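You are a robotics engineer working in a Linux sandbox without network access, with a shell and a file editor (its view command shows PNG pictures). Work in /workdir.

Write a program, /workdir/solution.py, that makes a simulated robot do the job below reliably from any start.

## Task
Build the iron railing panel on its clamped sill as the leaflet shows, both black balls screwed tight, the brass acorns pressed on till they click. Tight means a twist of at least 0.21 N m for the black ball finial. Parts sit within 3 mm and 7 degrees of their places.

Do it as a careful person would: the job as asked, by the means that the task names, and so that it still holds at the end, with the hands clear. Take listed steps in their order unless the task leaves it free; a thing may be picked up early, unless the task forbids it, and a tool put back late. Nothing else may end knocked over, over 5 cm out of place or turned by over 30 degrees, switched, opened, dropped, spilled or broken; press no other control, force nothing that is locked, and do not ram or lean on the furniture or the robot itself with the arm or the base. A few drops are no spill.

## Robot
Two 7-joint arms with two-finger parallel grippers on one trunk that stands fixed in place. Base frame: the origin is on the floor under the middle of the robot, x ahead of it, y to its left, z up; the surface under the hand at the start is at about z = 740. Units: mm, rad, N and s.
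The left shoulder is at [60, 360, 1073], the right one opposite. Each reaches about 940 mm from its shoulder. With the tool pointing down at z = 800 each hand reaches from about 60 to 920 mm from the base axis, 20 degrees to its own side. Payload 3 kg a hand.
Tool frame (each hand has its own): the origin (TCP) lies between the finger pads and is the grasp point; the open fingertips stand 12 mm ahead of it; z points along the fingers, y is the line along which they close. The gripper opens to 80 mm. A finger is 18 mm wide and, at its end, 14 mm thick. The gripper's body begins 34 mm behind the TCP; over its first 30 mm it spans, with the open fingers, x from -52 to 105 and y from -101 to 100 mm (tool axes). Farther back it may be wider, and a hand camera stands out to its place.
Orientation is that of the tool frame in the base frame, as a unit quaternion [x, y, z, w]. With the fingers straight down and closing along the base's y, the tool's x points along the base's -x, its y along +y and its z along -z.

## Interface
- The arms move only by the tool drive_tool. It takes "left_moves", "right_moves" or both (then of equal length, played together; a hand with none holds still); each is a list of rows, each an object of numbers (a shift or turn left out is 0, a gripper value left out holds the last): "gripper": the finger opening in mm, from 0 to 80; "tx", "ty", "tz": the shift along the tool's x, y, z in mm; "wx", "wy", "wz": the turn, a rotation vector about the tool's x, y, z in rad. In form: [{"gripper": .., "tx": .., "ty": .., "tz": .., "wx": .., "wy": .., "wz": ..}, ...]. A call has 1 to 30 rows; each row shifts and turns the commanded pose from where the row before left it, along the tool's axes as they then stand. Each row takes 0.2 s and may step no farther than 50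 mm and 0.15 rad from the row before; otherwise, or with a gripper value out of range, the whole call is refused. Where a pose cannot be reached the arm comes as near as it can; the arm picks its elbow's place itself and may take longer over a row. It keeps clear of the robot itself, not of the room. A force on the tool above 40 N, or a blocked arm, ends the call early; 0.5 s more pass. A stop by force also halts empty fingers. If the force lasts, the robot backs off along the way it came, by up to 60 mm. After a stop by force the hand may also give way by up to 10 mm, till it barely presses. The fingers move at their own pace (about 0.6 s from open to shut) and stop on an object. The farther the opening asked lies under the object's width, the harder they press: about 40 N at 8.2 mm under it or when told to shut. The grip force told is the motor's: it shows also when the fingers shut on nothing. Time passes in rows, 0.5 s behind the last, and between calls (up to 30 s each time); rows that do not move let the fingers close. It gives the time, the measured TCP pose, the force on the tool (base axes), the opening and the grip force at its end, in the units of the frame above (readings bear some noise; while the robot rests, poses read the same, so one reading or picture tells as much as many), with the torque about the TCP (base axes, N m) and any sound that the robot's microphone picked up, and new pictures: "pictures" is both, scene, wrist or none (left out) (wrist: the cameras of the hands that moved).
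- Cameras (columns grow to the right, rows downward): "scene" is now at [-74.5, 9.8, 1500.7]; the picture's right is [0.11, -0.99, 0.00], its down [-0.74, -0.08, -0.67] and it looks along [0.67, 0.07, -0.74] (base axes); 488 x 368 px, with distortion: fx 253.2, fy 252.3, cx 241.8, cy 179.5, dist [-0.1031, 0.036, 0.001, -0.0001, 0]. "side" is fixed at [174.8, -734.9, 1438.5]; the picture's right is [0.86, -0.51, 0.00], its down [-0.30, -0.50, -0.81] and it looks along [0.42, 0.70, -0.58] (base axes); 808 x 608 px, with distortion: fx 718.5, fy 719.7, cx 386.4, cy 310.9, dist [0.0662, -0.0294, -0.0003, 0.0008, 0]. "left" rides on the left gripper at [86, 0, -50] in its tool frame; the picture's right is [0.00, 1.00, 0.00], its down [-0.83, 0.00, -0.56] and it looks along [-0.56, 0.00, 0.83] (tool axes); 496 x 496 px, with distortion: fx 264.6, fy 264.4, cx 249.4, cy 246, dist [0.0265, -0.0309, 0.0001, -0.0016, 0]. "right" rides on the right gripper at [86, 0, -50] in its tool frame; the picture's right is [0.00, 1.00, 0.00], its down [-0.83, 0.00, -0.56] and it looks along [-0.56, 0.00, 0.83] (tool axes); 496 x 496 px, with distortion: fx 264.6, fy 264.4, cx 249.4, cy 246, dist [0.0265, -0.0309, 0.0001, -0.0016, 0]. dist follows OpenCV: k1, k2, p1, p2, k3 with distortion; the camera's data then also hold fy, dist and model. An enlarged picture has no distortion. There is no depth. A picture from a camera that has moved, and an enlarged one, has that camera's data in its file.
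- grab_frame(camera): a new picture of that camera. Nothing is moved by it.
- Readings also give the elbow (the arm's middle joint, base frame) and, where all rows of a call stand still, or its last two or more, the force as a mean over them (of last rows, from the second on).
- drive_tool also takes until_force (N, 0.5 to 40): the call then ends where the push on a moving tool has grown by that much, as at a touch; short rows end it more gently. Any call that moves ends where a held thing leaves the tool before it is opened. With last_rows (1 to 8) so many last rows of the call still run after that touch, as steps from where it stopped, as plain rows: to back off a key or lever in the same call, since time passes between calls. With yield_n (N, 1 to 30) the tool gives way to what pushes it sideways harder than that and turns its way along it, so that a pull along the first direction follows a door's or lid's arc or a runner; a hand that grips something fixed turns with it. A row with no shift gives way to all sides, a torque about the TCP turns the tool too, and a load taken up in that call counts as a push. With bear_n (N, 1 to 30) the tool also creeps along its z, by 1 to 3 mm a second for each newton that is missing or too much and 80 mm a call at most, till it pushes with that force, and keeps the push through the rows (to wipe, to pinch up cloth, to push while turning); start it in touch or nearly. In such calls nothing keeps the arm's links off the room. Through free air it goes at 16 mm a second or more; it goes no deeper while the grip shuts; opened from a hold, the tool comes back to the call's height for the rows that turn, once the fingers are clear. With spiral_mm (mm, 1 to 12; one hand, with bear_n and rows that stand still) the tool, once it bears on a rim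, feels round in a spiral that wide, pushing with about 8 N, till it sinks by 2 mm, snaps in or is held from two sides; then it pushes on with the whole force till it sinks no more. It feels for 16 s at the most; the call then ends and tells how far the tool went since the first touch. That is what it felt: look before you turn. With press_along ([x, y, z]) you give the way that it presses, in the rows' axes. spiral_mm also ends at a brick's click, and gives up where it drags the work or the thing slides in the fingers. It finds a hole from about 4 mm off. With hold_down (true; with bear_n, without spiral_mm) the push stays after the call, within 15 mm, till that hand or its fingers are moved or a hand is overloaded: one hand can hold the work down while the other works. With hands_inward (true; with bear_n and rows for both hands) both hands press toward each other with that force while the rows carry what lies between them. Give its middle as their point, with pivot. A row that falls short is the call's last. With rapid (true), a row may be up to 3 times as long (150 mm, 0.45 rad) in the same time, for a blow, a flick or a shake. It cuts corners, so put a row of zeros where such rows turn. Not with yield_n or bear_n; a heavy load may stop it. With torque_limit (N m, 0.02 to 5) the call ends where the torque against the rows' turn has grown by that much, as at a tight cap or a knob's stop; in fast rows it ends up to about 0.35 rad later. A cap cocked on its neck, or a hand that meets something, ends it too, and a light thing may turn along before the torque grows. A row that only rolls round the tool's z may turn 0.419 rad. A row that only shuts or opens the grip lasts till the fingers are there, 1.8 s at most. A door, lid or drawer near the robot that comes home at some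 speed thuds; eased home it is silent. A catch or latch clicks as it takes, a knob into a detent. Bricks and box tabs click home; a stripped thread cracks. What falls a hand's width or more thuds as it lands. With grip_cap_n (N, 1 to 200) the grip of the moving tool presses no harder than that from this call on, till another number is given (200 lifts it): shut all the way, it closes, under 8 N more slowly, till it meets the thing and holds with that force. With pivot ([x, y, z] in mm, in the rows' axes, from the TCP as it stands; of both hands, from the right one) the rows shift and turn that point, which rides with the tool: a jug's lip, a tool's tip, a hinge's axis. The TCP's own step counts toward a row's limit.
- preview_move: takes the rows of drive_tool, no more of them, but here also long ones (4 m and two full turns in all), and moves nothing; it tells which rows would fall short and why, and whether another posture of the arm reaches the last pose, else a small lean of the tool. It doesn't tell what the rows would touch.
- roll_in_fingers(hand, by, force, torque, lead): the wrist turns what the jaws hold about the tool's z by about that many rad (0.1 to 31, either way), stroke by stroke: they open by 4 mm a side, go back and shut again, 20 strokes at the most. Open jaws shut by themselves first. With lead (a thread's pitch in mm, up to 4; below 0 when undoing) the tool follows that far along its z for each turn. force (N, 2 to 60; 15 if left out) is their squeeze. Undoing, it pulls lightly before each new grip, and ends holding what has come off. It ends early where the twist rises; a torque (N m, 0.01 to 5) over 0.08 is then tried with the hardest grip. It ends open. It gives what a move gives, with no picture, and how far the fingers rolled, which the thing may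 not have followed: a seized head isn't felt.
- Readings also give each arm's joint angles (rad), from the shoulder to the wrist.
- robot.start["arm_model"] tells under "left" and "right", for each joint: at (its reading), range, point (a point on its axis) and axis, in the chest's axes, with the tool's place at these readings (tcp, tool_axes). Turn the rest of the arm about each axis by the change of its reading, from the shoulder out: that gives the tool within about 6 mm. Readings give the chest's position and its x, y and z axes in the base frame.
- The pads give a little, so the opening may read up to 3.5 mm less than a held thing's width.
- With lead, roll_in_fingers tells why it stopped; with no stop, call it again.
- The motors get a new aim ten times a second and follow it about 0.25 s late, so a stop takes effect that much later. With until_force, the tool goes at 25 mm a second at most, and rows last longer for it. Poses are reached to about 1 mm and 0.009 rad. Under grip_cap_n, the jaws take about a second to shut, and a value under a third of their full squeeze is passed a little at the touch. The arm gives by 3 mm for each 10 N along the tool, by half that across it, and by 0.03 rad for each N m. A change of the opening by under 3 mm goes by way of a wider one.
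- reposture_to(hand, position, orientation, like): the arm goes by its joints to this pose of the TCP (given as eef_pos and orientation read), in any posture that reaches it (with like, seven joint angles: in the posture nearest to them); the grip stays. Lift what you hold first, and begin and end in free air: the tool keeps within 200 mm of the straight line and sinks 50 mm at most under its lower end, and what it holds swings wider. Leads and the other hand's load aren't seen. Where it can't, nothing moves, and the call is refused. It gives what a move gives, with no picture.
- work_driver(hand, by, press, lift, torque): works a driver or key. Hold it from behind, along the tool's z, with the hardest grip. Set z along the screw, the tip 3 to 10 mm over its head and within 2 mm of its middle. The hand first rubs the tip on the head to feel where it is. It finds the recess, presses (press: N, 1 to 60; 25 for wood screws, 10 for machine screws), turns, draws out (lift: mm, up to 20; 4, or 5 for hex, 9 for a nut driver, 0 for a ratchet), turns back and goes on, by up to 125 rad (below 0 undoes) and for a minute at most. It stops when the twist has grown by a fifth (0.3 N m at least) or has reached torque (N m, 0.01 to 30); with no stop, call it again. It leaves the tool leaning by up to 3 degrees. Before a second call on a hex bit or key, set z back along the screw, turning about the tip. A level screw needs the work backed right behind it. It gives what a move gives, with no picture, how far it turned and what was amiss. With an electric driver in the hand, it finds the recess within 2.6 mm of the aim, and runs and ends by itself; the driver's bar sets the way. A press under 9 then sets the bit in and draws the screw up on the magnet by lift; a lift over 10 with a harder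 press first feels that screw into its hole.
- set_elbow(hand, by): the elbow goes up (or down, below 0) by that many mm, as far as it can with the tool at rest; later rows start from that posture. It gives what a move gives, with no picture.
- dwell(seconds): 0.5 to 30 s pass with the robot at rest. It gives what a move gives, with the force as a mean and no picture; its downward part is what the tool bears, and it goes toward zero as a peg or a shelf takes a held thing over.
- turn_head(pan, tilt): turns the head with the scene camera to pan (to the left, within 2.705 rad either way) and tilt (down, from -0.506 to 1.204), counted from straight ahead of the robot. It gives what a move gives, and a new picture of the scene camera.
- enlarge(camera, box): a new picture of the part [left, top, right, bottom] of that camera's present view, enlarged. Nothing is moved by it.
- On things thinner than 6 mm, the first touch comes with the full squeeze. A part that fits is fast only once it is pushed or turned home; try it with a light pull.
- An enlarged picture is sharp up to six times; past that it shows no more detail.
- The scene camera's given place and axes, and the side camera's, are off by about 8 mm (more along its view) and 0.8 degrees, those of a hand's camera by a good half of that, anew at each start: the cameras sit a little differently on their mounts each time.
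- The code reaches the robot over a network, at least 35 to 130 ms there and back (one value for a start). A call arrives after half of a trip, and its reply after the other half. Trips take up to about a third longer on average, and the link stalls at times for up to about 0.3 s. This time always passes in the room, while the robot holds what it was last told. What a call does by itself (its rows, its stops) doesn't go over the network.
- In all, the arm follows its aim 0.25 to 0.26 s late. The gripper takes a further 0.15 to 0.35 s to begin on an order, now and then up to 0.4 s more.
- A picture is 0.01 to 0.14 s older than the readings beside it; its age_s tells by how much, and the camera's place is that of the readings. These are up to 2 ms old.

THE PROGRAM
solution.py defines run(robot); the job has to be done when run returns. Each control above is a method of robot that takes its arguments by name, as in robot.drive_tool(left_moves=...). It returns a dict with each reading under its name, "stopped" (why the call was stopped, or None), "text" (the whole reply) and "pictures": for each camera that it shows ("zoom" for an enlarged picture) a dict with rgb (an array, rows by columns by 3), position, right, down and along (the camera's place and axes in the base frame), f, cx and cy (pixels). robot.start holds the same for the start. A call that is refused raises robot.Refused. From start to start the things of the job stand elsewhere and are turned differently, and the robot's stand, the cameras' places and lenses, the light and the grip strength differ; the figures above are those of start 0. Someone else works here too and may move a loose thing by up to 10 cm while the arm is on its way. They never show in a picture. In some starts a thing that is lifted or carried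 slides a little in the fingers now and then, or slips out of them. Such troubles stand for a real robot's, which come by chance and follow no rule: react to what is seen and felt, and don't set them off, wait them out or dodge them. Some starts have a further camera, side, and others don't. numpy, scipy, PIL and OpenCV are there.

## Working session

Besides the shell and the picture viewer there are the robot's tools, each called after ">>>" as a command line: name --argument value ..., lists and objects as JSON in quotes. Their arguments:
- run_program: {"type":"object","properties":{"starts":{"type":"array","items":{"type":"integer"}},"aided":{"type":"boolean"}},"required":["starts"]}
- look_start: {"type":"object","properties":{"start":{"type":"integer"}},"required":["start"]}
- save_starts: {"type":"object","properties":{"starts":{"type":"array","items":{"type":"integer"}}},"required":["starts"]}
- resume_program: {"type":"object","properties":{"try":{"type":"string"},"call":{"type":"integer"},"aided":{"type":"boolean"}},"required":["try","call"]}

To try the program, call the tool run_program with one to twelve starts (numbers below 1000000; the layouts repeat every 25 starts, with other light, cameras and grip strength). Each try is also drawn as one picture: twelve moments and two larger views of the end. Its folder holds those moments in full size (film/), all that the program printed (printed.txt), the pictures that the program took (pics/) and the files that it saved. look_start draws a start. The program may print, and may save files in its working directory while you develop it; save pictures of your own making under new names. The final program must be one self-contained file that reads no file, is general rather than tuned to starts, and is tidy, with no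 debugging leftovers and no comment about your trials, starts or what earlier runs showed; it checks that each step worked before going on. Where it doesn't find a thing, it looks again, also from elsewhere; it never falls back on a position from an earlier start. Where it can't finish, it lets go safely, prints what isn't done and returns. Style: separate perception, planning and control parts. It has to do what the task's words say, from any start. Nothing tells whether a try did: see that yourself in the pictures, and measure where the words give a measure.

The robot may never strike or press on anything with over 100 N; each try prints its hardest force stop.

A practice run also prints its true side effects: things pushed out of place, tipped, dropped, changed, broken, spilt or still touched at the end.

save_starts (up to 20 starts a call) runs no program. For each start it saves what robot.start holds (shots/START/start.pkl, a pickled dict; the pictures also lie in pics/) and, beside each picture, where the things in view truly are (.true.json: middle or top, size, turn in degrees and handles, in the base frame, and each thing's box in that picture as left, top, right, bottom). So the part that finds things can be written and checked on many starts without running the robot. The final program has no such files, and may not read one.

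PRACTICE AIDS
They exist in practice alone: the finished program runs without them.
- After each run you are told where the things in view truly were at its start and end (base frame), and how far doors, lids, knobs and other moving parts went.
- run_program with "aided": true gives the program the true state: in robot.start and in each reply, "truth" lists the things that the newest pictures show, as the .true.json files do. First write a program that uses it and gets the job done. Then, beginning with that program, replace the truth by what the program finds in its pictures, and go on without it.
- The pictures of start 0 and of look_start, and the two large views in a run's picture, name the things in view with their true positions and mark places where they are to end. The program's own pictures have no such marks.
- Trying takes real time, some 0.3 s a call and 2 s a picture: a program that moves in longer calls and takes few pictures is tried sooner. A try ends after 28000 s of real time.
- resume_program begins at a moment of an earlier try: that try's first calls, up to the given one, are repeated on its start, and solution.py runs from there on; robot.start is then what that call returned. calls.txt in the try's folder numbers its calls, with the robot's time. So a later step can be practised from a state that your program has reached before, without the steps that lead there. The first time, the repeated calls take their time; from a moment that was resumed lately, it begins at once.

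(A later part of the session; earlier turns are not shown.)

```bash
cd /workdir; cat src/36_bench.py src/40_kinematics.py
```

```text
# ======================================================================
# Perception: what lies where on the bench
# ======================================================================

class Bench:
    """The bench, placed by the sill, with the things known on it."""

    def __init__(self, sill):
        self.sill = Thing(SILL, sill, "fixed")
        self.things = [self.sill]
        self.mistakes = []

    @property
    def frame(self):
        return self.sill.frame

    @property
    def level(self):
        return self.frame[2, 3]

    def point(self, x, y, z=0.0):
        return apply(self.frame, (x, y, z))

    def local(self, points):
        return apply(inverse(self.frame), points)

    def inside(self, points):
        """How far points lie within the table's edges."""
        x, y = np.moveaxis(self.local(points)[..., :2], -1, 0)
        return np.minimum(np.minimum(x - BENCH_TOP[0], BENCH_TOP[1] - x), np.minimum(y - BENCH_TOP[2], BENCH_TOP[3] - y))

    def present(self, skip=()):
        return [t for t in self.things if t.state not in ("missing", "held") and t not in skip]

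    def of(self, shape, state):
        return [t for t in self.things if t.shape is shape and t.state == state]

    def table_boxes(self):
        return Boxes.spanning([(*BENCH_TOP, -60, 0)]).placed(self.frame)

    def room_boxes(self):
        return Boxes.joined([Boxes.spanning(FENCES).placed(self.frame), Boxes.spanning([ROBOT_PLATE, HEAD_POLE])])

    def thing_boxes(self, skip=()):
        return Boxes.joined(t.boxes() for t in self.present(skip))

    def obstacles(self, skip=()):
        return Boxes.joined([self.table_boxes(), self.room_boxes(), self.thing_boxes(skip)])

    def ground(self, point, shape):
        """The point under this one that a thing of this shape would rest on."""
        tops = Boxes.joined(t.boxes() for t in self.things if t.shape in (RACK, BLOCK) and shape in KIT + UPRIGHTS)
        drop = ray_hits(np.r_[point[:2], self.level + 100], -EZ[None], tops)[0]
        return np.r_[point[:2], self.level + max(0.0, 100 - drop) + (6.0 if shape is RAIL else 0.0)]

    def sight(self, view, colour, point, reach, skip=(), on_table=False):
        """The view with all masked that hides a thing at `point` or could be mistaken for it."""
        others = self.present(skip)
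        alike = [t for t in others if t.shape.colour == colour or (colour == "walnut" and t.shape.colour == "iron")]
        solid, dark = view.robot
        front = view.distances(Boxes.joined([solid] + [t.boxes() for t in others if t not in alike and t is not self.sill]))
        grid = np.stack(np.meshgrid(np.linspace(0, view.width - 1, 40), np.linspace(0, view.height - 1, 40)), axis=-1)
        rays = view.rays(grid)
        sink = np.maximum(-rays[:, 2], 1e-3)

        def spread(values):
            return sample(values.reshape(40, 40).astype(np.float32), np.stack(np.meshgrid(
                np.linspace(0, 39, view.width), np.linspace(0, 39, view.height)), axis=-1))

        limit = np.maximum(view.eye[2] - point[2], 0) / sink if view.eye[2] > point[2] + 30 else np.full(len(rays), 1e4)
        blocked = front < spread(np.minimum(limit, np.linalg.norm(point - view.eye) + reach / 2))
        if colour == "iron":
            blocked |= view.distances(dark) < 1e5
        if on_table:
            blocked |= spread(self.inside(view.eye + rays * ((view.eye[2] - self.level) / sink)[:, None])) < 3
        canvas = np.zeros(blocked.shape, np.uint8)
        for thing in alike:
            view.paint(canvas, thing.shape.pieces + thing.shape.rough, thing.frame)
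        grow = 2 * int(np.clip(0.9 * view.scale(point), 1, 3)) + 1
        screens = Boxes.joined(t.boxes() for t in others if t.shape in (SILL, RACK, BLOCK, RAIL))
        return Sight(view, view.valid & ~blocked & (cv2.dilate(canvas, np.ones((grow, grow), np.uint8)) == 0), screens)

    def sights_of(self, thing, views):
        return [self.sight(view, thing.shape.colour, thing.middle, thing.shape.reach, [thing])
                for view in views if view.shows(thing.points).mean() > 0.1]

    def candidates(self, shape, views, centre, half, rests, headings=None):
        """For each way of resting the best (score, pose) of the shape within `half` mm of `centre`."""
        pixel = 2.5 if shape is RAIL else float(np.clip(shape.reach / 32, 1.0, 4.0))
        ground = self.ground(centre, shape)
        spot = ground + EZ * apply(rests[0], shape.middle)[2]
        near = [view for view in views if view.shows(spot, -0.5 * half * view.scale(spot)) and view.eye[2] > spot[2] + 60]
        tall = shape is LEAFLET
        flats = [self.sight(view.flattened(spot, half + shape.reach * (1.5 if tall else 1), pixel), shape.colour, spot,
                            shape.reach, on_table=not tall) for view in near]
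        flats = sorted(flats, key=lambda flat: -flat.open.sum() * (flat.view.eye[2] - spot[2]) ** 2
                       / np.linalg.norm(flat.view.eye - spot) ** 3)[:3]
        if sum((flat.evidence(shape.colour) > 0).sum() for flat in flats) * pixel ** 2 < 100:
            return []
        found = []
        for rest in rests:
            period = shape.period if abs(rest[2, 2]) > 0.99 else 2 * np.pi
            turns = np.arange(0, period + 1e-6, np.clip(3.5 * pixel / shape.reach, 0.03, 0.4))
            poses = [pose(ground, rotation(EZ * heading)) @ rest
                     for heading in (turns if headings is None else headings)]
            found.append(match_templates(shape, poses, flats, pixel, half))
        return sorted(found, key=lambda entry: -entry[0])

    def refine(self, thing, views, shift=4.0, turn=0.15, free=False):
        """A fit of the thing's pose; unless it is let `free`, one that stands stays upright and the rail keeps its roll."""
        if thing.shape is RAIL and not free:
            freedom = without_spin(freedom_of(shift, turn), RAIL, thing.frame)
        elif thing.frame[2, 2] > 0.99999 and not free:
            freedom = freedom_of((shift, shift, 0), (0, 0, 0 if thing.shape in (BAR, POST, ACORN) else turn))
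        elif thing.shape is ACORN:
            freedom = without_spin(freedom_of(shift, turn), ACORN, thing.frame)
        else:
            freedom = freedom_of(shift, turn)
        return fit_outline(thing.shape, thing.frame, self.sights_of(thing, views), freedom, shift)

    def find_fixture(self, shape, views, centre, half, swing):
        """The fit of a fixed thing within `half` mm of a point and `swing` rad of the sill's heading."""
        headings = heading_of(self.frame) + np.arange(-swing, swing + 0.01, 0.05)
        for _ in range(2):
            found = self.candidates(shape, views, centre, half, shape.rests, headings)
            if not found:
                return Fit(pose(centre), 0.0, 0.0)
            centre, half = found[0][1][:3, 3], half / 3
        return self.refine(Thing(shape, found[0][1]), views, shape.reach / 15 + 2, 0.02 + swing / 5)

    def polish(self, part, views):
        """The best fit from the part's pose and from other poses that look much like it."""
        shape, sights = part.shape, self.sights_of(part, views)
        best = self.refine(part, views, free=shape is RAIL)
        if shape is RAIL:
            best = self.likeliest_roll(part, best.frame, sights)
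        elif shape in UPRIGHTS and best.frame[2, 2] < 0.99:
            best = fit_either_way(shape, best.frame, sights, freedom_of(4.0, 0.15))
        elif shape is SCROLL and best.match < 0.9:
            for roll, rise in ((0, 6), (0, -4), (0.45, 3), (-0.45, 3), (0.9, 5), (-0.9, 5), (1.57, 6)):
                start = shifted(turned_about(part.frame, part.middle, roll * part.frame[:3, 2]), EZ * rise)
                fit = fit_outline(shape, start, sights, freedom_of(4.0, 0.15), 4.0)
                if fit.match > best.match + 0.01 and fit.seen > 0.6 * best.seen:
                    best = fit
        return Fit(self.rested(shape, best.frame), best.seen, best.match)

    def likeliest_roll(self, rail, frame, sights):
        """The fit of the rail near this pose: flat if it may be, else on edge or rolled against something."""
        along = frame[:3, 1]
        level = pose(frame[:3, 3], axes_from(np.cross(np.cross(along, EZ), along), along))
        best, lead = Fit(frame, 0.0, 0.0), 0.0
        for roll, rise in itertools.product((0, np.pi / 2, 0.45, -0.45, 0.9, -0.9), (0, 6, -6)):
            start, steady = shifted(level @ turned(EY * roll), EZ * rise), roll in (0, np.pi / 2)
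            freedom = without_spin(freedom_of(4.0, 0.05), RAIL, start) if steady else freedom_of(4.0, 0.15)
            fit = fit_outline(RAIL, start, sights, freedom, 4.0)
            merit = fit.match - (0.08 * (roll != 0) if steady or self.propped(rail, fit.frame) else 0.3)
            if merit > lead and fit.seen > 0.6 * best.seen:
                best, lead = fit, merit
            if lead > 0.9:
                break
        return best

    def propped(self, rail, frame):
        """Whether the rail leans on something in this pose; the battens count only if its edge is down on the table."""
        raised = apply(frame, RAIL.points)[:, 2].min() > self.level + 6
        return RAIL.boxes.placed(frame).gaps(self.thing_boxes([rail] + self.of(BATTEN, "fixed") * int(raised))).min() < 4

    def rested(self, shape, frame):
        """The pose laid flat where it nearly is so on the table or the battens, and never sunk into the table."""
        middle, heights = apply(frame, shape.middle), apply(frame, shape.points)[:, 2]
        axis = frame[:3, np.abs(frame[2, :3]).argmax()]
        flat = turned_about(frame, middle, np.cross(axis * np.sign(axis[2]), EZ))
        for base in (self.level, self.level + BATTEN.points[:, 2].max()):
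            flat = shifted(flat, EZ * (base - apply(flat, shape.points)[:, 2].min()))
            if np.abs(apply(flat, shape.points)[:, 2] - heights).max() < 2.2:
                return flat
        return shifted(frame, EZ * max(0.0, self.level - heights.min()))

    def stains(self, colour, views, skip=()):
        """The spots of this colour on the table that no known thing explains, the largest first."""
        pixel = 3.0
        centre = self.point(np.mean(BENCH_TOP[:2]), 0, 12)
        flats = [self.sight(view.flattened(centre, (380, 630), pixel), colour, centre, 3000, skip, True) for view in views]
        share = sum(flat.evidence(colour) for flat in flats) / np.maximum(sum(flat.open.astype(int) for flat in flats), 1)
        solid = cv2.morphologyEx((share > 0.05).astype(np.uint8), cv2.MORPH_OPEN, np.ones((2, 2), np.uint8))
        heat = cv2.GaussianBlur(solid.astype(np.float32), (0, 0), 14 / pixel)
        spots = []
        while heat.max() > 0.1 and len(spots) < 30:
            row, column = np.unravel_index(heat.argmax(), heat.shape)
            spots.append(centre + pixel * np.array([column - heat.shape[1] // 2, heat.shape[0] // 2 - row, 0]))
            cv2.circle(heat, (int(column), int(row)), int(45 / pixel), 0.0, -1)
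        return spots

    def search(self, shape, views, spot, half, rests):
        """The best fit of the shape lying near the spot; the usual way of resting is favoured."""
        best, lead = Fit(np.eye(4), 0.0, 0.0), 0.0
        for score, frame in self.candidates(shape, views, spot, half, rests)[:3]:
            if score > 0.05:
                fit = self.refine(Thing(shape, frame), views, 5.0, 0.2, free=shape is RAIL)
                merit = fit.match + (0.12 if frame[2, 2] > 0.99999 else 0.0)
                if fit.seen > 0.12 and merit > lead and self.can_lie(shape, fit.frame):
                    best, lead = fit, merit
        return best

    def can_lie(self, shape, frame):
        """Whether the pose is neither sunk into the bench nor shared with another part."""
        core = Boxes.spanning([(0,) * 6]).placed(pose(apply(frame, shape.middle)))
        parts = Boxes.joined(thing.boxes() for thing in self.present() if thing.state != "fixed")
        return core.gaps(self.obstacles()).min() > -1 and shape.boxes.placed(frame).gaps(parts).min() > -7

    def perches(self, shape):
        """The poses in which such a part may stand off the table: in a socket, or on the panel."""
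        if shape is RAIL or shape in FINIALS:
            return [shifted(self.frame @ place, EZ * lift) for other, place in PANEL if other is shape
                    for lift in range(0, 25 if shape is RAIL else 13, 4)]
        return [thing.frame @ pose(socket, rotation(EZ * turn)) for thing in self.things
                for socket in SOCKETS.get(thing.shape.name, ()) for turn in np.arange(0, shape.period, np.pi / 2)]

    def vacant(self, shape, frame):
        """Whether no known part has its foot where this one would have it."""
        return all(apart(thing.frame, frame)[0] > 14 for thing in self.present()
                   if thing.state != "fixed" and (thing.shape is RAIL) == (shape is RAIL))

    def mistaken(self, shape, frame, within):
        """Whether such a part has been looked for in vain at this place."""
        middle = apply(frame, shape.middle)
        return any(other is shape and np.linalg.norm(place - middle) < within for other, place in self.mistakes)

    def locate_perched(self, part, views):
        """Looks for a missing part on the perches near the place where it was last."""
        shape, fits = part.shape, []
        for frame in self.perches(shape):
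            if apart(frame, part.frame)[0] < 200 and self.vacant(shape, frame) and not self.mistaken(shape, frame, 3.0):
                fits.append(self.refine(Thing(shape, frame), views, 2.0, 0.02))
                log('  perch', shape.name, self.local(frame[:3, 3]), '%.2f %.2f' % (fits[-1].seen, fits[-1].match))
        fits = [fit for fit in fits if fit.good(0.65, 0.15)]
        if fits:
            part.frame, part.state, part.views = max(fits, key=lambda fit: fit.match).frame, "loose", []

    def locate(self, views):
        """Looks for the missing parts in the views."""
        for part in self.things:
            if part.state == "missing":
                self.locate_perched(part, views)
        for shape, usual in ((RAIL, True), (BALL, True), (ACORN, True), (SCROLL, True), (POST, True), (BAR, True),
                             (SCROLL, False), (BALL, False), (ACORN, False), (POST, False), (BAR, False)):
            wanted, fits = self.of(shape, "missing"), []
            for spot in self.stains(shape.colour, views) if wanted else ():
                if any(np.linalg.norm(apply(fit.frame, shape.middle) - spot) < shape.reach for fit in fits):
                    continue
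                fit = self.search(shape, views, spot, max(25.0, 0.85 * shape.reach), shape.rests[:1 if usual else None])
                if fit.good(0.5) and not self.mistaken(shape, fit.frame, 8.0):
                    fits.append(fit)
                if sum(fit.match > 0.8 for fit in fits) >= len(wanted):
                    break
            for fit in sorted(fits, key=lambda fit: -fit.match):
                log('  found?', shape.name, self.local(apply(fit.frame, shape.middle)), '%.2f %.2f' % (fit.seen, fit.match))
                if wanted and self.can_lie(shape, fit.frame):
                    part = wanted.pop()
                    part.frame, part.state, part.views = fit.frame, "loose", []
                    part.frame = self.polish(part, views).frame
# ======================================================================
# Planning: the arms' kinematics
# ======================================================================

EASY_POSTURE = np.array([0.2, 0.0, 0.0, 2.2, 0.0, 1.0, -0.5])
POSTURE_WEIGHT = np.array([0.6, 0.6, 1.0, 0.2, 0.6, 0.2, 0.1])
JOINT_MARGIN = 0.1


class Chain:
    """One arm's joints and link volumes, from the model that the robot gives."""

    def __init__(self, model, chest):
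        self.rest = np.array(model["at"], float)
        self.low, self.high = np.array(model["range"], float).T
        self.points = apply(chest, model["point"])
        self.axes = np.array([chest[:3, :3] @ unit(a) for a in model["axis"]])
        tool_axes = np.array(model["tool_axes"], float)
        self.tool = chest @ pose(model["tcp"], axes_from(tool_axes[2], tool_axes[1]))
        self.skew = np.array([np.cross(np.eye(3), a) for a in self.axes])
        self.links = self._link_volumes()
        bends = np.tile(self.rest, (60, 1))
        bends[:, 3] = np.linspace(self.low[3], self.high[3], len(bends))
        wrists = self.frames(bends)[:, 3, :3] @ np.r_[self.points[4], 1]
        self.length = np.linalg.norm(wrists - self.points[1], axis=1).max()

    def _link_volumes(self):
        shoulder, _, upper, elbow, wrist, _, hub = self.points
        hinge, side = self.axes[3], -self.axes[5] * np.sign(shoulder[1])
        forward = unit(self.axes[4] * np.sign(self.axes[4] @ (wrist - elbow)))
        root = wrist + forward * ((elbow - wrist) @ forward)
        back = -self.tool[:3, 2]
        axle = self.tool[:3, 3] + back * ((wrist - self.tool[:3, 3]) @ back)
        return [(1, Boxes.capsule(shoulder + 0.4 * (upper - shoulder), upper, 66)),
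                (2, Boxes.capsule(elbow - 55 * hinge, elbow + 55 * hinge, 62)),
                (3, Boxes.capsule(root + 30 * forward, wrist - 200 * forward, 66)),
                (4, Boxes.capsule(wrist - 190 * forward + 55 * side, wrist + 85 * side, 48)),
                (4, Boxes.capsule(wrist - 5 * side, wrist + 70 * side, 52)),
                (5, Boxes.capsule(axle + 40 * back, axle - 55 * back, 52))]

    def frames(self, joints):
        """The motion of each link from the model's posture, for rows of joint angles."""
        change = np.atleast_2d(joints) - self.rest
        turn = (np.eye(3) + np.sin(change)[..., None, None] * self.skew
                + (1 - np.cos(change))[..., None, None] * (self.skew @ self.skew))
        out = np.zeros(change.shape + (4, 4))
        out[..., :3, :3] = turn
        out[..., :3, 3] = self.points - (turn @ self.points[..., None])[..., 0]
        out[..., 3, 3] = 1
        for k in range(1, 7):
            out[:, k] = out[:, k - 1] @ out[:, k]
        return out

    def tools(self, joints):
        return self.frames(joints)[:, 6] @ self.tool

    def within_reach(self, tools):
        """Which of these tool poses the stretched arm is long enough for."""
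        wrist = apply(inverse(self.tool), self.points[4])
        shoulder = np.einsum("...i,...ij->...j", self.points[1] - tools[..., :3, 3], tools[..., :3, :3])
        aside = np.linalg.norm(shoulder[..., :2], axis=-1) - np.linalg.norm(wrist[:2])
        return np.hypot(aside, shoulder[..., 2] - wrist[2]) < self.length

    def solve(self, goal, seeds, rounds=40, ease=0.0):
        """Joint angles near the seeds that reach the goal, and which of them do."""
        joints = np.array(np.atleast_2d(seeds), float)
        low, high = self.low + JOINT_MARGIN, self.high - JOINT_MARGIN
        for count in range(rounds + 1):
            frames = self.frames(joints)
            tools = frames[:, 6] @ self.tool
            miss = np.hstack([(goal[..., :3, 3] - tools[:, :3, 3]) / 300,
                              turn_vector(goal[..., :3, :3] @ tools[:, :3, :3].transpose(0, 2, 1))])
            error = np.linalg.norm(miss, axis=1)
            if count == rounds or (not ease and error.max() < 1e-3):
                break
            axes = (frames[..., :3, :3] @ self.axes[..., None])[..., 0]
            points = (frames[..., :3, :3] @ self.points[..., None])[..., 0] + frames[..., :3, 3]
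            jacobian = np.concatenate([np.cross(axes, tools[:, None, :3, 3] - points) / 300, axes], axis=2)
            square = jacobian.transpose(0, 2, 1) @ jacobian + 2e-3 * np.eye(6)
            drift = np.zeros_like(joints)
            if count < rounds - 10:
                drift = ease * POSTURE_WEIGHT * (EASY_POSTURE - joints)
            wanted = miss[..., None] - jacobian.transpose(0, 2, 1) @ drift[..., None]
            step = drift + (jacobian @ np.linalg.solve(square, wanted))[..., 0]
            step *= np.minimum(1, 0.5 / np.maximum(np.abs(step).max(axis=1, keepdims=True), 1e-9))
            joints = np.clip(joints + step, low, high)
        return joints, error < 5e-3

    def strain(self, joints):
        """How awkward each posture is."""
        room = np.minimum(joints - self.low, self.high - joints)
        return ((POSTURE_WEIGHT * (joints - EASY_POSTURE) ** 2).sum(axis=-1)
                + 30 * (np.maximum(0, 0.4 - room) ** 2).sum(axis=-1))
```

```bash
cd /workdir; cat src/60_eyes.py src/70_setup.py
```

```text
OVERVIEW_SPOTS = ((-70, -390), (130, -390), (130, -60), (-70, -30), (-70, 60), (130, 60), (130, 400), (-70, 400))


def in_place(shape, frame, place):
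    """Whether a part posed so sits in the place."""
    offset = frame[:3, 3] - place[:3, 3]
    lean = np.linalg.norm(np.cross(frame[:3, 2], place[:3, 2]))
    return (np.linalg.norm(offset[:2]) < (3.5 if shape in FINIALS else 2.5) and abs(offset[2]) < 2.5
            and lean < (0.02 if shape is RAIL else 0.1))


class Eyes:
    """Aims the cameras and turns their pictures into views."""

    def __init__(self, rig, mover):
        self.rig, self.mover, self.arms = rig, mover, rig.arms
        self.lenses = {name: picture_view(picture, np.eye(4)) for name, picture in rig.robot.start["pictures"].items()}
        self.mounts = {side: np.eye(4) for side in SIDES}
        self.offsets = {side: [] for side in SIDES}
        self.whites = {}
        self.level = 740.0

    def offset(self, side):
        """By how much the places told with a hand's pictures lie off its readings."""
        return np.mean(self.offsets[side], axis=0) if self.offsets[side] else np.zeros(3)

    def camera(self, side, tool=None):
        return (self.arms[side].tool if tool is None else tool) @ CAMERA_MOUNT @ self.mounts[side]

    def robot_boxes(self, side=None):
        """The robot's boxes and the dark ones among them, as a camera of this hand is to mask them."""
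        solid, dark = [], [Boxes.spanning([ROBOT_PLATE])]
        for name, arm in self.arms.items():
            pads = [(-9.5, 9.5, s * (arm.gap / 2 - 1), s * (arm.gap / 2 + 9), -6.5, 12.8) for s in (-1, 1)]
            if name == side:
                solid.append(Boxes.joined([finger_boxes(arm.gap), Boxes.spanning([(-24, 24, -104, 104, -100, -33)])])
                             .placed(arm.tool))
            else:
                solid.append(self.mover.planner.body(name, with_load=False))
                pads += [(-53, -20, -18, 18, -83, -44), (70, 110, -15, 15, -80, -43), (20, 80, -8, 8, -98, -62)]
            dark.append(Boxes.spanning(pads).placed(arm.tool))
        return Boxes.joined(solid), Boxes.joined(dark)

    def view_of(self, name, picture, frame):
        view = picture_view(picture, frame, robot=self.robot_boxes(name))
        grid = np.stack(np.meshgrid(np.arange(4, view.width, 8), np.arange(4, view.height, 8)), axis=-1).reshape(-1, 2)
        rays = view.rays(grid)
        points = view.eye + rays * ((view.eye[2] - self.level) / np.maximum(-rays[:, 2], 1e-3))[:, None]
        bench = self.mover.bench
        if bench is None:
            bare = (np.abs(points[:, :2] - (550, 0)) < (200, 450)).all(axis=1)
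        else:
            things = Boxes.joined([bench.thing_boxes().grown(8), view.robot[0]])
            bare = (bench.inside(points) > 10) & (ray_hits(view.eye, rays, things) > 1e5)
        white = table_colour(view.image[grid[bare, 1], grid[bare, 0]])
        if white is not None:
            self.whites.setdefault(name, []).append(white)
        if name not in self.whites:
            raise Trouble(f"the {name} camera does not show the table")
        view.image /= np.median(self.whites[name], axis=0).astype(np.float32)
        return view

    def scene(self, pan=None, tilt=None):
        reply = (self.rig.call("grab_frame", camera="scene") if pan is None
                 else self.rig.call("turn_head", pan=pan, tilt=tilt))
        picture = reply["pictures"]["scene"]
        return self.view_of("scene", picture, picture_frame(picture))

    def take(self, side, point=None, half=None):
        """A view by this hand's camera, enlarged to `half` mm round the point."""
        arm = self.arms[side]
        for each in self.arms.values():
            each.settle()
        lens = self.lenses[side]
        lens.frame = self.camera(side)
        size = lens.width if point is None else int(np.clip(2 * half * lens.scale(point), 90, lens.width))
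        if size > 0.85 * lens.width:
            reply = self.rig.call("grab_frame", camera=side)
        else:
            left, top = np.clip(lens.project(point) - size / 2, 0, (lens.width - size, lens.height - size)).astype(int)
            reply = self.rig.call("enlarge", camera=side, box=[int(left), int(top), int(left + size), int(top + size)])
        picture = next(iter(reply["pictures"].values()))
        told = picture_frame(picture)
        self.offsets[side].append((told @ inverse(CAMERA_MOUNT))[:3, 3] - arm.tool[:3, 3])
        given = shifted(told, -self.offset(side))
        arm.seen_at = given @ inverse(CAMERA_MOUNT)
        view = self.view_of(side, picture, given @ self.mounts[side])
        view.told = told
        return view

    def viewpoint(self, point, distance, heading, lean):
        """The tool pose whose camera looks at the point, leaning from straight down toward the heading."""
        axes = rotation(EZ * heading) @ rotation(EY * (CAMERA_TILT - lean)) @ tool_down(0)
        return pose(point - axes @ (CAMERA_MOUNT[:3, 3] + distance * CAMERA_MOUNT[:3, 2]), axes)


class Lookout:
    """Takes the hands' cameras to where they can find and measure the parts."""

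    def __init__(self, mover, eyes):
        self.mover, self.eyes, self.arms = mover, eyes, mover.arms

    @property
    def bench(self):
        return self.mover.bench

    def free_sides(self, point):
        """The empty hands, the nearer one first."""
        return sorted((side for side, arm in self.arms.items() if arm.part is None),
                      key=lambda side: np.linalg.norm(point - self.arms[side].limb.chain.points[1]))

    def look(self, point, half, options, obstacles, sides=None, gently=False):
        """A view of the point from the best of the options, as a list that is empty if no hand gets there.

        `gently` leaves the other arm where it is."""
        for side in sides or self.free_sides(point):
            self.arms[side].open_wide()
            plan = self.mover.planner.choose(side, options, obstacles)
            if plan is not None and (self.mover.travel(side, plan, 100) if gently else self.mover.try_go(side, plan)):
                return [self.eyes.take(side, point, half)]
        return []

    def overview(self, point, sides=None, lean=0.1):
        """A wide view down on this point, as a list of one or none."""
        options = [(abs(tip) * 3 + abs(heading) + (distance - 380) / 60,
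                    [self.eyes.viewpoint(point, distance, heading, lean + tip)], None)
                   for tip in (0, 0.2, 0.4, -0.2) for heading in (0, 0.6, -0.6) for distance in (380, 440)]
        return self.look(point, 270, options, self.mover.surroundings(), sides)

    def clearness(self, eye, thing, screens, backdrops):
        """How much of the thing an eye would see, and against a ground of another colour."""
        way = thing.points[::max(1, len(thing.shape.points) // 24)] - eye
        if thing.shape in UPRIGHTS:
            way = apply(thing.frame, [(0, 0, z) for z in range(-20, 150, 10)]) - eye
        length = np.linalg.norm(way, axis=1)
        rays = way / length[:, None]
        ground = eye + rays * ((eye[2] - self.bench.level) / np.maximum(-rays[:, 2], 1e-3))[:, None]
        clean = (ray_hits(eye, rays, backdrops) > 1e5) & (self.bench.inside(ground) > 0)
        return float(np.mean((ray_hits(eye, rays, screens) > length - 6) * (0.3 + 0.7 * clean)))

    def close_up(self, thing, earlier=(), beside=None):
        """A close view of the thing from another direction than the earlier views, as a list of one or none.

        With `beside`, the boxes that the other arm needs for its work, that arm is not disturbed."""
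        point, reach = thing.middle, thing.shape.reach
        others = self.bench.present([thing])
        backdrops = Boxes.joined(t.boxes() for t in others if t.shape.colour == thing.shape.colour)
        screens = Boxes.joined([t.boxes() for t in others] + ([beside] if beside else []))
        obstacles = Boxes.joined([self.mover.surroundings()] + ([beside.grown(8)] if beside else []))
        nearest = max(150.0, 1.45 * reach)
        options = []
        for heading, lean in itertools.product(np.arange(-6, 6) * np.pi / 6, (0.9, 1.1, 0.6) if beside else (0.35, 0.65)):
            for farther in (0, 50, 120):
                tool = self.eyes.viewpoint(point, nearest + farther, heading, lean)
                eye = apply(tool, CAMERA_MOUNT[:3, 3])
                alike = max((np.cos(angle_between(point - eye, point - view.eye)) ** 2 for view in earlier), default=0)
                options.append((5 * (1 - self.clearness(eye, thing, screens, backdrops)) + 3 * alike ** 2
                                + farther / 100 + 0.15 * abs(heading), [tool], None))
        return self.look(point, reach + 22, options, obstacles, gently=bool(beside))

    def inspect(self, part):
        """Measures a part from close by; it counts as missing if it is not there."""
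        views, fit = [], Fit(part.frame, 0.0, 0.0)
        for count in range(3):
            views += self.close_up(part, views)
            if count:
                fit = self.bench.polish(part, views)
                if fit.good(0.7 if part.shape is ACORN else 0.8, 0.3) and (part.shape is not RAIL or count > 1):
                    break
        log('inspect', part.shape.name, [v.n for v in views], '%.2f %.2f' % (fit.seen, fit.match), self.bench.local(apply(fit.frame, part.shape.middle)), apart(fit.frame, part.frame))
        part.state = "missing"
        if not fit.good(0.72):
            again = self.bench.search(part.shape, views, part.middle, 30, part.shape.rests)
            again = self.bench.polish(Thing(part.shape, again.frame), views) if again.good(0.4) else again
            log('  again %.2f %.2f' % (again.seen, again.match), self.bench.local(apply(again.frame, part.shape.middle)))
            fit = again if again.match > fit.match + 0.03 else fit
        if fit.good(0.55):
            part.frame, part.views, part.state = fit.frame, views, "loose"
        else:
            self.bench.mistakes.append((part.shape, part.middle))
        return part.state == "loose"

    def still_there(self, part, side):
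        """Checks by one more picture that the part lies as it was measured, and refines its pose."""
        view = self.eyes.take(side, part.middle, part.shape.reach + 22)
        fit = fit_outline(part.shape, part.frame, self.bench.sights_of(part, [view]),
                          freedom_of((3, 3, 0), (0, 0, 0 if part.shape in (BAR, POST, ACORN) else 0.05)), 3.0)
        distance = np.linalg.norm(apply(fit.frame, part.shape.middle) - part.middle)
        log('still there', part.shape.name, view.n, '%.2f %.2f' % (fit.seen, fit.match), '%.1f' % distance)
        if fit.seen > 0.15 and (fit.match < 0.45 or distance > 3):
            return False
        part.frame = self.bench.rested(part.shape, self.bench.refine(part, part.views + [view], 2.0, 0.05).frame)
        return True

    def seated(self, part, side=None):
        """Whether the part stands in the pose that it was left in; a hand that is over it looks first."""
        views = []
        if side is not None:
            self.arms[side].open_wide()
            views.append(self.eyes.take(side, part.middle, part.shape.reach + 22))
        freedom = without_spin(freedom_of(3.0, 0.04), part.shape, part.frame)
        for _ in range(3):
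            views += self.close_up(part, views)
            fit = fit_outline(part.shape, part.frame, self.bench.sights_of(part, views), freedom, 4.0)
            log('seated?', part.shape.name, [v.n for v in views], '%.2f %.2f' % (fit.seen, fit.match), fit.frame[:3, 3] - part.frame[:3, 3], 'lean %.3f' % angle_between(fit.frame[:3, 2], part.frame[:3, 2]))
            if len(views) > 1 and fit.good(0.5) and in_place(part.shape, fit.frame, part.frame):
                return True
        return False

    def turn_of(self, post):
        """By how much a post of the panel stands turned in its hole, or None if that cannot be seen.

        It is seen from both sides of a face's normal, where the width of its outline tells most."""
        point, views = apply(post.frame, (0, 0, 90)), []
        for askew in (-0.36, 0.36):
            options = [(abs(lean - 0.9) + distance / 100 + 2 * behind, [self.eyes.viewpoint(
                point, distance, heading_of(self.bench.frame) + np.pi * behind + askew, lean)], None)
                for lean in (0.9, 0.7, 0.55) for distance in (160, 210, 270) for behind in (0, 1)]
            views += self.look(point, 50, options, self.mover.surroundings())
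        fit = fit_outline(POST, post.frame, self.bench.sights_of(post, views), freedom_of(1.5, (0.01, 0.01, 0.25)), 3.0)
        log('post turn', [v.n for v in views], '%.2f %.2f' % (fit.seen, fit.match), np.degrees(turn_vector(fit.frame[:3, :3] @ post.frame[:3, :3].T)))
        if len(views) < 2 or not fit.good(0.7):
            return None
        return float(np.clip(turn_vector(fit.frame[:3, :3] @ post.frame[:3, :3].T)[2], -TENON_PLAY, TENON_PLAY))

    def doubted(self, parts):
        """Those of the panel's parts that wide views of it do not show in their places."""
        views = [view for aside in (-70, 70) for view in self.overview(self.bench.point(0, aside, 90), lean=0.6)]
        fits = [self.bench.refine(part, views, 1.5, 0.02) for part in parts]
        log('review', [v.n for v in views], [(p.shape.name, '%.2f %.2f' % (f.seen, f.match)) for p, f in zip(parts, fits)])
        return [part for part, fit in zip(parts, fits) if not (fit.good(0.5) and in_place(part.shape, fit.frame, part.frame))]

    def take_stock(self, views):
        """Notes which loose parts these views no longer show in their places, and looks for all that miss."""
        for part in [thing for thing in self.bench.things if thing.state == "loose"]:
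            fit = judge(part.shape, part.frame, self.bench.sights_of(part, views))
            if fit.seen > 0.2 and fit.match < 0.45:
                log('gone', part.shape.name, self.bench.local(part.middle), fit.seen, fit.match)
                part.state = "missing"
        self.bench.locate(views)

    def survey(self, near=None):
        """Looks for the missing parts, first round a point and then over the whole table."""
        spots = [self.bench.point(x, y) for x, y in OVERVIEW_SPOTS]
        views = []
        if near is not None:
            x, y, _ = self.bench.local(near)
            for ahead, aside in ((-30, -70), (70, 70)):
                views += self.overview(self.bench.point(np.clip(x + ahead, -110, 200), np.clip(y + aside, -450, 450)))
            self.take_stock(views)
        if near is None or any(thing.state == "missing" for thing in self.bench.things):
            for spot in spots:
                views += self.overview(spot)
            self.take_stock(views)

    def measure_held(self, arm, beside):
        """Measures how the part sits in the fingers, with this hand's camera and the other one."""
        part = arm.part
        part.frame = arm.tool @ inverse(arm.grasp.hold)
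        views = [self.eyes.take(arm.side, part.middle, part.shape.reach + 18)]
        tool = arm.seen_at
        views += self.close_up(part, views, beside)
        arm.check(None)
        sights = self.bench.sights_of(part, views)
        start = tool @ inverse(arm.grasp.hold)
        freedom = without_spin(freedom_of((4, 1, 4), (0.04, 0.12, 0.04), tool[:3, :3]), part.shape, start)
        fit = fit_outline(part.shape, start, sights, freedom, 4.0)
        for slide, swivel in itertools.product((0, 8, 16), (0.15, -0.15, 0.35, -0.35, 0, 0.6, -0.6, 0.9, -0.9)):
            if not fit.good(0.65 if part.shape is ACORN else 0.75):
                moved = shifted(turned_about(start, tool[:3, 3], swivel * tool[:3, 1]), -EZ * slide)
                fit = max(fit, fit_outline(part.shape, moved, sights, freedom, 6.0), key=lambda each: each.match)
        if part.shape in UPRIGHTS and not fit.good(0.9):
            fit = fit_either_way(part.shape, fit.frame, sights, freedom)
        if part.shape in FINIALS:
            unturned = fit_outline(part.shape, start, sights, freedom_of((4, 1, 4), 0.0, tool[:3, :3]), 4.0)
            log('  unturned %.2f' % unturned.match)
            fit = unturned if unturned.match > fit.match - 0.1 else fit
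        log('held', part.shape.name, [v.n for v in views], '%.2f %.2f' % (fit.seen, fit.match), 'slide', tool[:3, :3].T @ (apply(fit.frame, arm.grasp.hold[:3, 3]) - tool[:3, 3]), 'turn', tool[:3, :3].T @ turn_vector(fit.frame[:3, :3] @ start[:3, :3].T) * 1000)
        if fit.good(0.5):
            arm.grasp.hold = inverse(fit.frame) @ tool
        return fit.good(0.5)
# ======================================================================
# The job: finding the bench and the parts
# ======================================================================

class Setup:
    """Finds the bench, sets the hand cameras true on the sill's holes, and takes the overview."""

    def __init__(self, mover, eyes, lookout):
        self.mover, self.eyes, self.lookout, self.arms = mover, eyes, lookout, mover.arms

    def clear_view(self):
        for side, arm in self.arms.items():
            rise = 1070 - arm.tool[2, 3]
            if rise > 0:
                arm.check(arm.glide(shifted(arm.aim, EZ * rise)))
        for side in SIDES:
            self.mover.park(side)

    def find_bench(self):
        centre = np.array([550.0, 0.0, self.eyes.level])
        for pan, tilt in ((None, None), (0.0, 0.85), (0.35, 0.85), (-0.35, 0.85)):
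            view = self.eyes.scene(pan, tilt)
            score, sill = find_sill(view, centre, (480, 600), np.arange(-1.56, 1.57, 0.06), 4.0)
            if score > 0.45:
                score, sill = find_sill(view, sill[:3, 3], 260, heading_of(sill) + np.arange(-0.08, 0.09, 0.01), 2.0)
                bench = Bench(sill)
                for shape, spot in ((LEAFLET, (290, 0)), (RACK, (0, 350))):
                    fit = bench.find_fixture(shape, [view], bench.point(*spot), 180, 0.6)
                    log(shape.name, bench.local(fit.frame[:3, 3]), '%.2f %.2f %.2f' % (heading_of(fit.frame), fit.seen, fit.match))
                    if fit.good(0.4, 0.3):
                        bench.things.append(Thing(shape, fit.frame, "fixed"))
                if len(bench.things) == 3:
                    return bench
        raise Trouble("the sill, the leaflet and the rack were not all found")

    def guard_unseen(self, bench):
        """Keeps the arms over what may lie on the table, and off the roughly known tall things."""
        rack, leaflet = bench.of(RACK, "fixed")[0], bench.of(LEAFLET, "fixed")[0]
        self.mover.unseen = Boxes.joined([Boxes.spanning([(*BENCH_TOP, 0, 70)]).placed(bench.frame),
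                                          Boxes.spanning([(-70, 70, -80, 80, 0, 190, 10)]).placed(rack.frame),
                                          leaflet.boxes().grown(25)])

    def shoot_sill(self, side, sill, stations):
        shots = []
        centre = apply(sill, (0, 0, SILL_HEIGHT))
        outward = 1 if side == "right" else -1
        for heading, lean, distance in stations:
            options = [(abs(turn) + 2 * abs(tip) + farther / 60,
                        [self.eyes.viewpoint(centre, distance + farther, outward * (heading + turn), lean + tip)], None)
                       for turn in (0, -0.3, -0.6) for tip in (0, -0.2, 0.2) for farther in (0, 40, 80)]
            plan = self.mover.planner.choose(side, options, self.mover.surroundings(), keep=2)
            if plan is not None and self.mover.try_go(side, plan):
                shots.append(self.eyes.take(side, centre, 175 if distance < 300 else 250))
        return shots

    def calibrate_hand(self, side, bench):
        views = self.shoot_sill(side, bench.frame, [(0, 0.1, 340)])
        if not views:
            raise Trouble(f"the {side} hand cannot look at the sill")
        score, sill = find_sill(views[0], bench.frame[:3, 3], (110, 290),
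                                heading_of(bench.frame) + np.arange(-0.06, 0.061, 0.01), 1.2)
        log('sill', side, score, sill[:3, 3], heading_of(sill))
        if score < 0.45:
            raise Trouble(f"the {side} camera does not show the sill")
        for stations in ([(0, 0.7, 210), (1.3, 0.55, 250), (2.3, 0.3, 220)],
                         [(-0.5, 0.4, 260), (0.7, 0.2, 220), (1.8, 0.6, 280)]):
            views += self.shoot_sill(side, sill, stations)
            result = calibrate([(view, shifted(view.told, -self.eyes.offset(side))) for view in views], sill)
            log('calibration', side, result and (result[0][:3, 3], turn_vector(result[0][:3, :3]) * 1000, result[1][:3, 3], heading_of(result[1]) * 1000, result[2]))
            if result is not None and result[2] < 0.3:
                self.eyes.mounts[side] = result[0]
                return result[1]
        raise Trouble(f"the {side} camera could not be set true on the sill's holes")

    def place_fixtures(self, bench, views):
        for thing in bench.things[1:]:
            fit = bench.refine(thing, views, 25.0)
            if not fit.good(0.5, 0.02):
                thing.state = "missing"
                fit = max(fit, bench.find_fixture(thing.shape, views, thing.frame[:3, 3], 90, 0.6), key=lambda each: each.match)
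                thing.state = "fixed"
            log(thing.shape.name, bench.local(fit.frame[:3, 3]), '%.3f %.2f %.2f' % (heading_of(fit.frame), fit.seen, fit.match))
            if fit.good(0.3, 0.02):
                thing.frame = fit.frame
        for shape, spot in ((BLOCK, (20, -335)), (BATTEN, (-140, -110)), (BATTEN, (-140, 110))):
            fit = bench.find_fixture(shape, views, bench.point(*spot), 50, 0.0)
            log(shape.name, bench.local(fit.frame[:3, 3]), '%.3f %.2f %.2f' % (heading_of(fit.frame), fit.seen, fit.match))
            if fit.good(0.35):
                bench.things.append(Thing(shape, fit.frame, "fixed"))

    def place_parts(self, bench, views):
        rack = bench.of(RACK, "fixed")[0].frame
        uprights = [Thing(shape, rack @ pose(socket)) for shape, socket in RACK_SOCKETS]
        bench.things += uprights + [Thing(shape, np.eye(4), "missing") for shape in KIT]
        for part in uprights:
            part.frame = bench.refine(part, views, 3.0, 0.02).frame
        self.lookout.take_stock(views)

    def run(self):
        self.clear_view()
        bench = self.mover.bench = self.find_bench()
        self.guard_unseen(bench)
        rough, sills, views = bench.frame, [], []
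        for side in ("right", "left"):
            sills.append(self.calibrate_hand(side, bench))
            bench.sill.frame = sills[-1]
            for x, y in sorted(OVERVIEW_SPOTS, key=lambda spot: abs(spot[1])):
                if (y > 0) == (side == "left"):
                    views += self.lookout.overview(bench.point(x, y), [side])
            self.mover.park(side)
        if apart(*sills)[0] > 3:
            raise Trouble("the two hands do not agree on the sill's place")
        bench.sill.frame = between(*sills, 0.5)
        for thing in bench.things[1:]:
            thing.frame = shifted(thing.frame, bench.frame[:3, 3] - rough[:3, 3])
        self.eyes.level = bench.level
        self.place_fixtures(bench, views)
        self.place_parts(bench, views)
        self.mover.unseen = Boxes.spanning([])
        return bench
```

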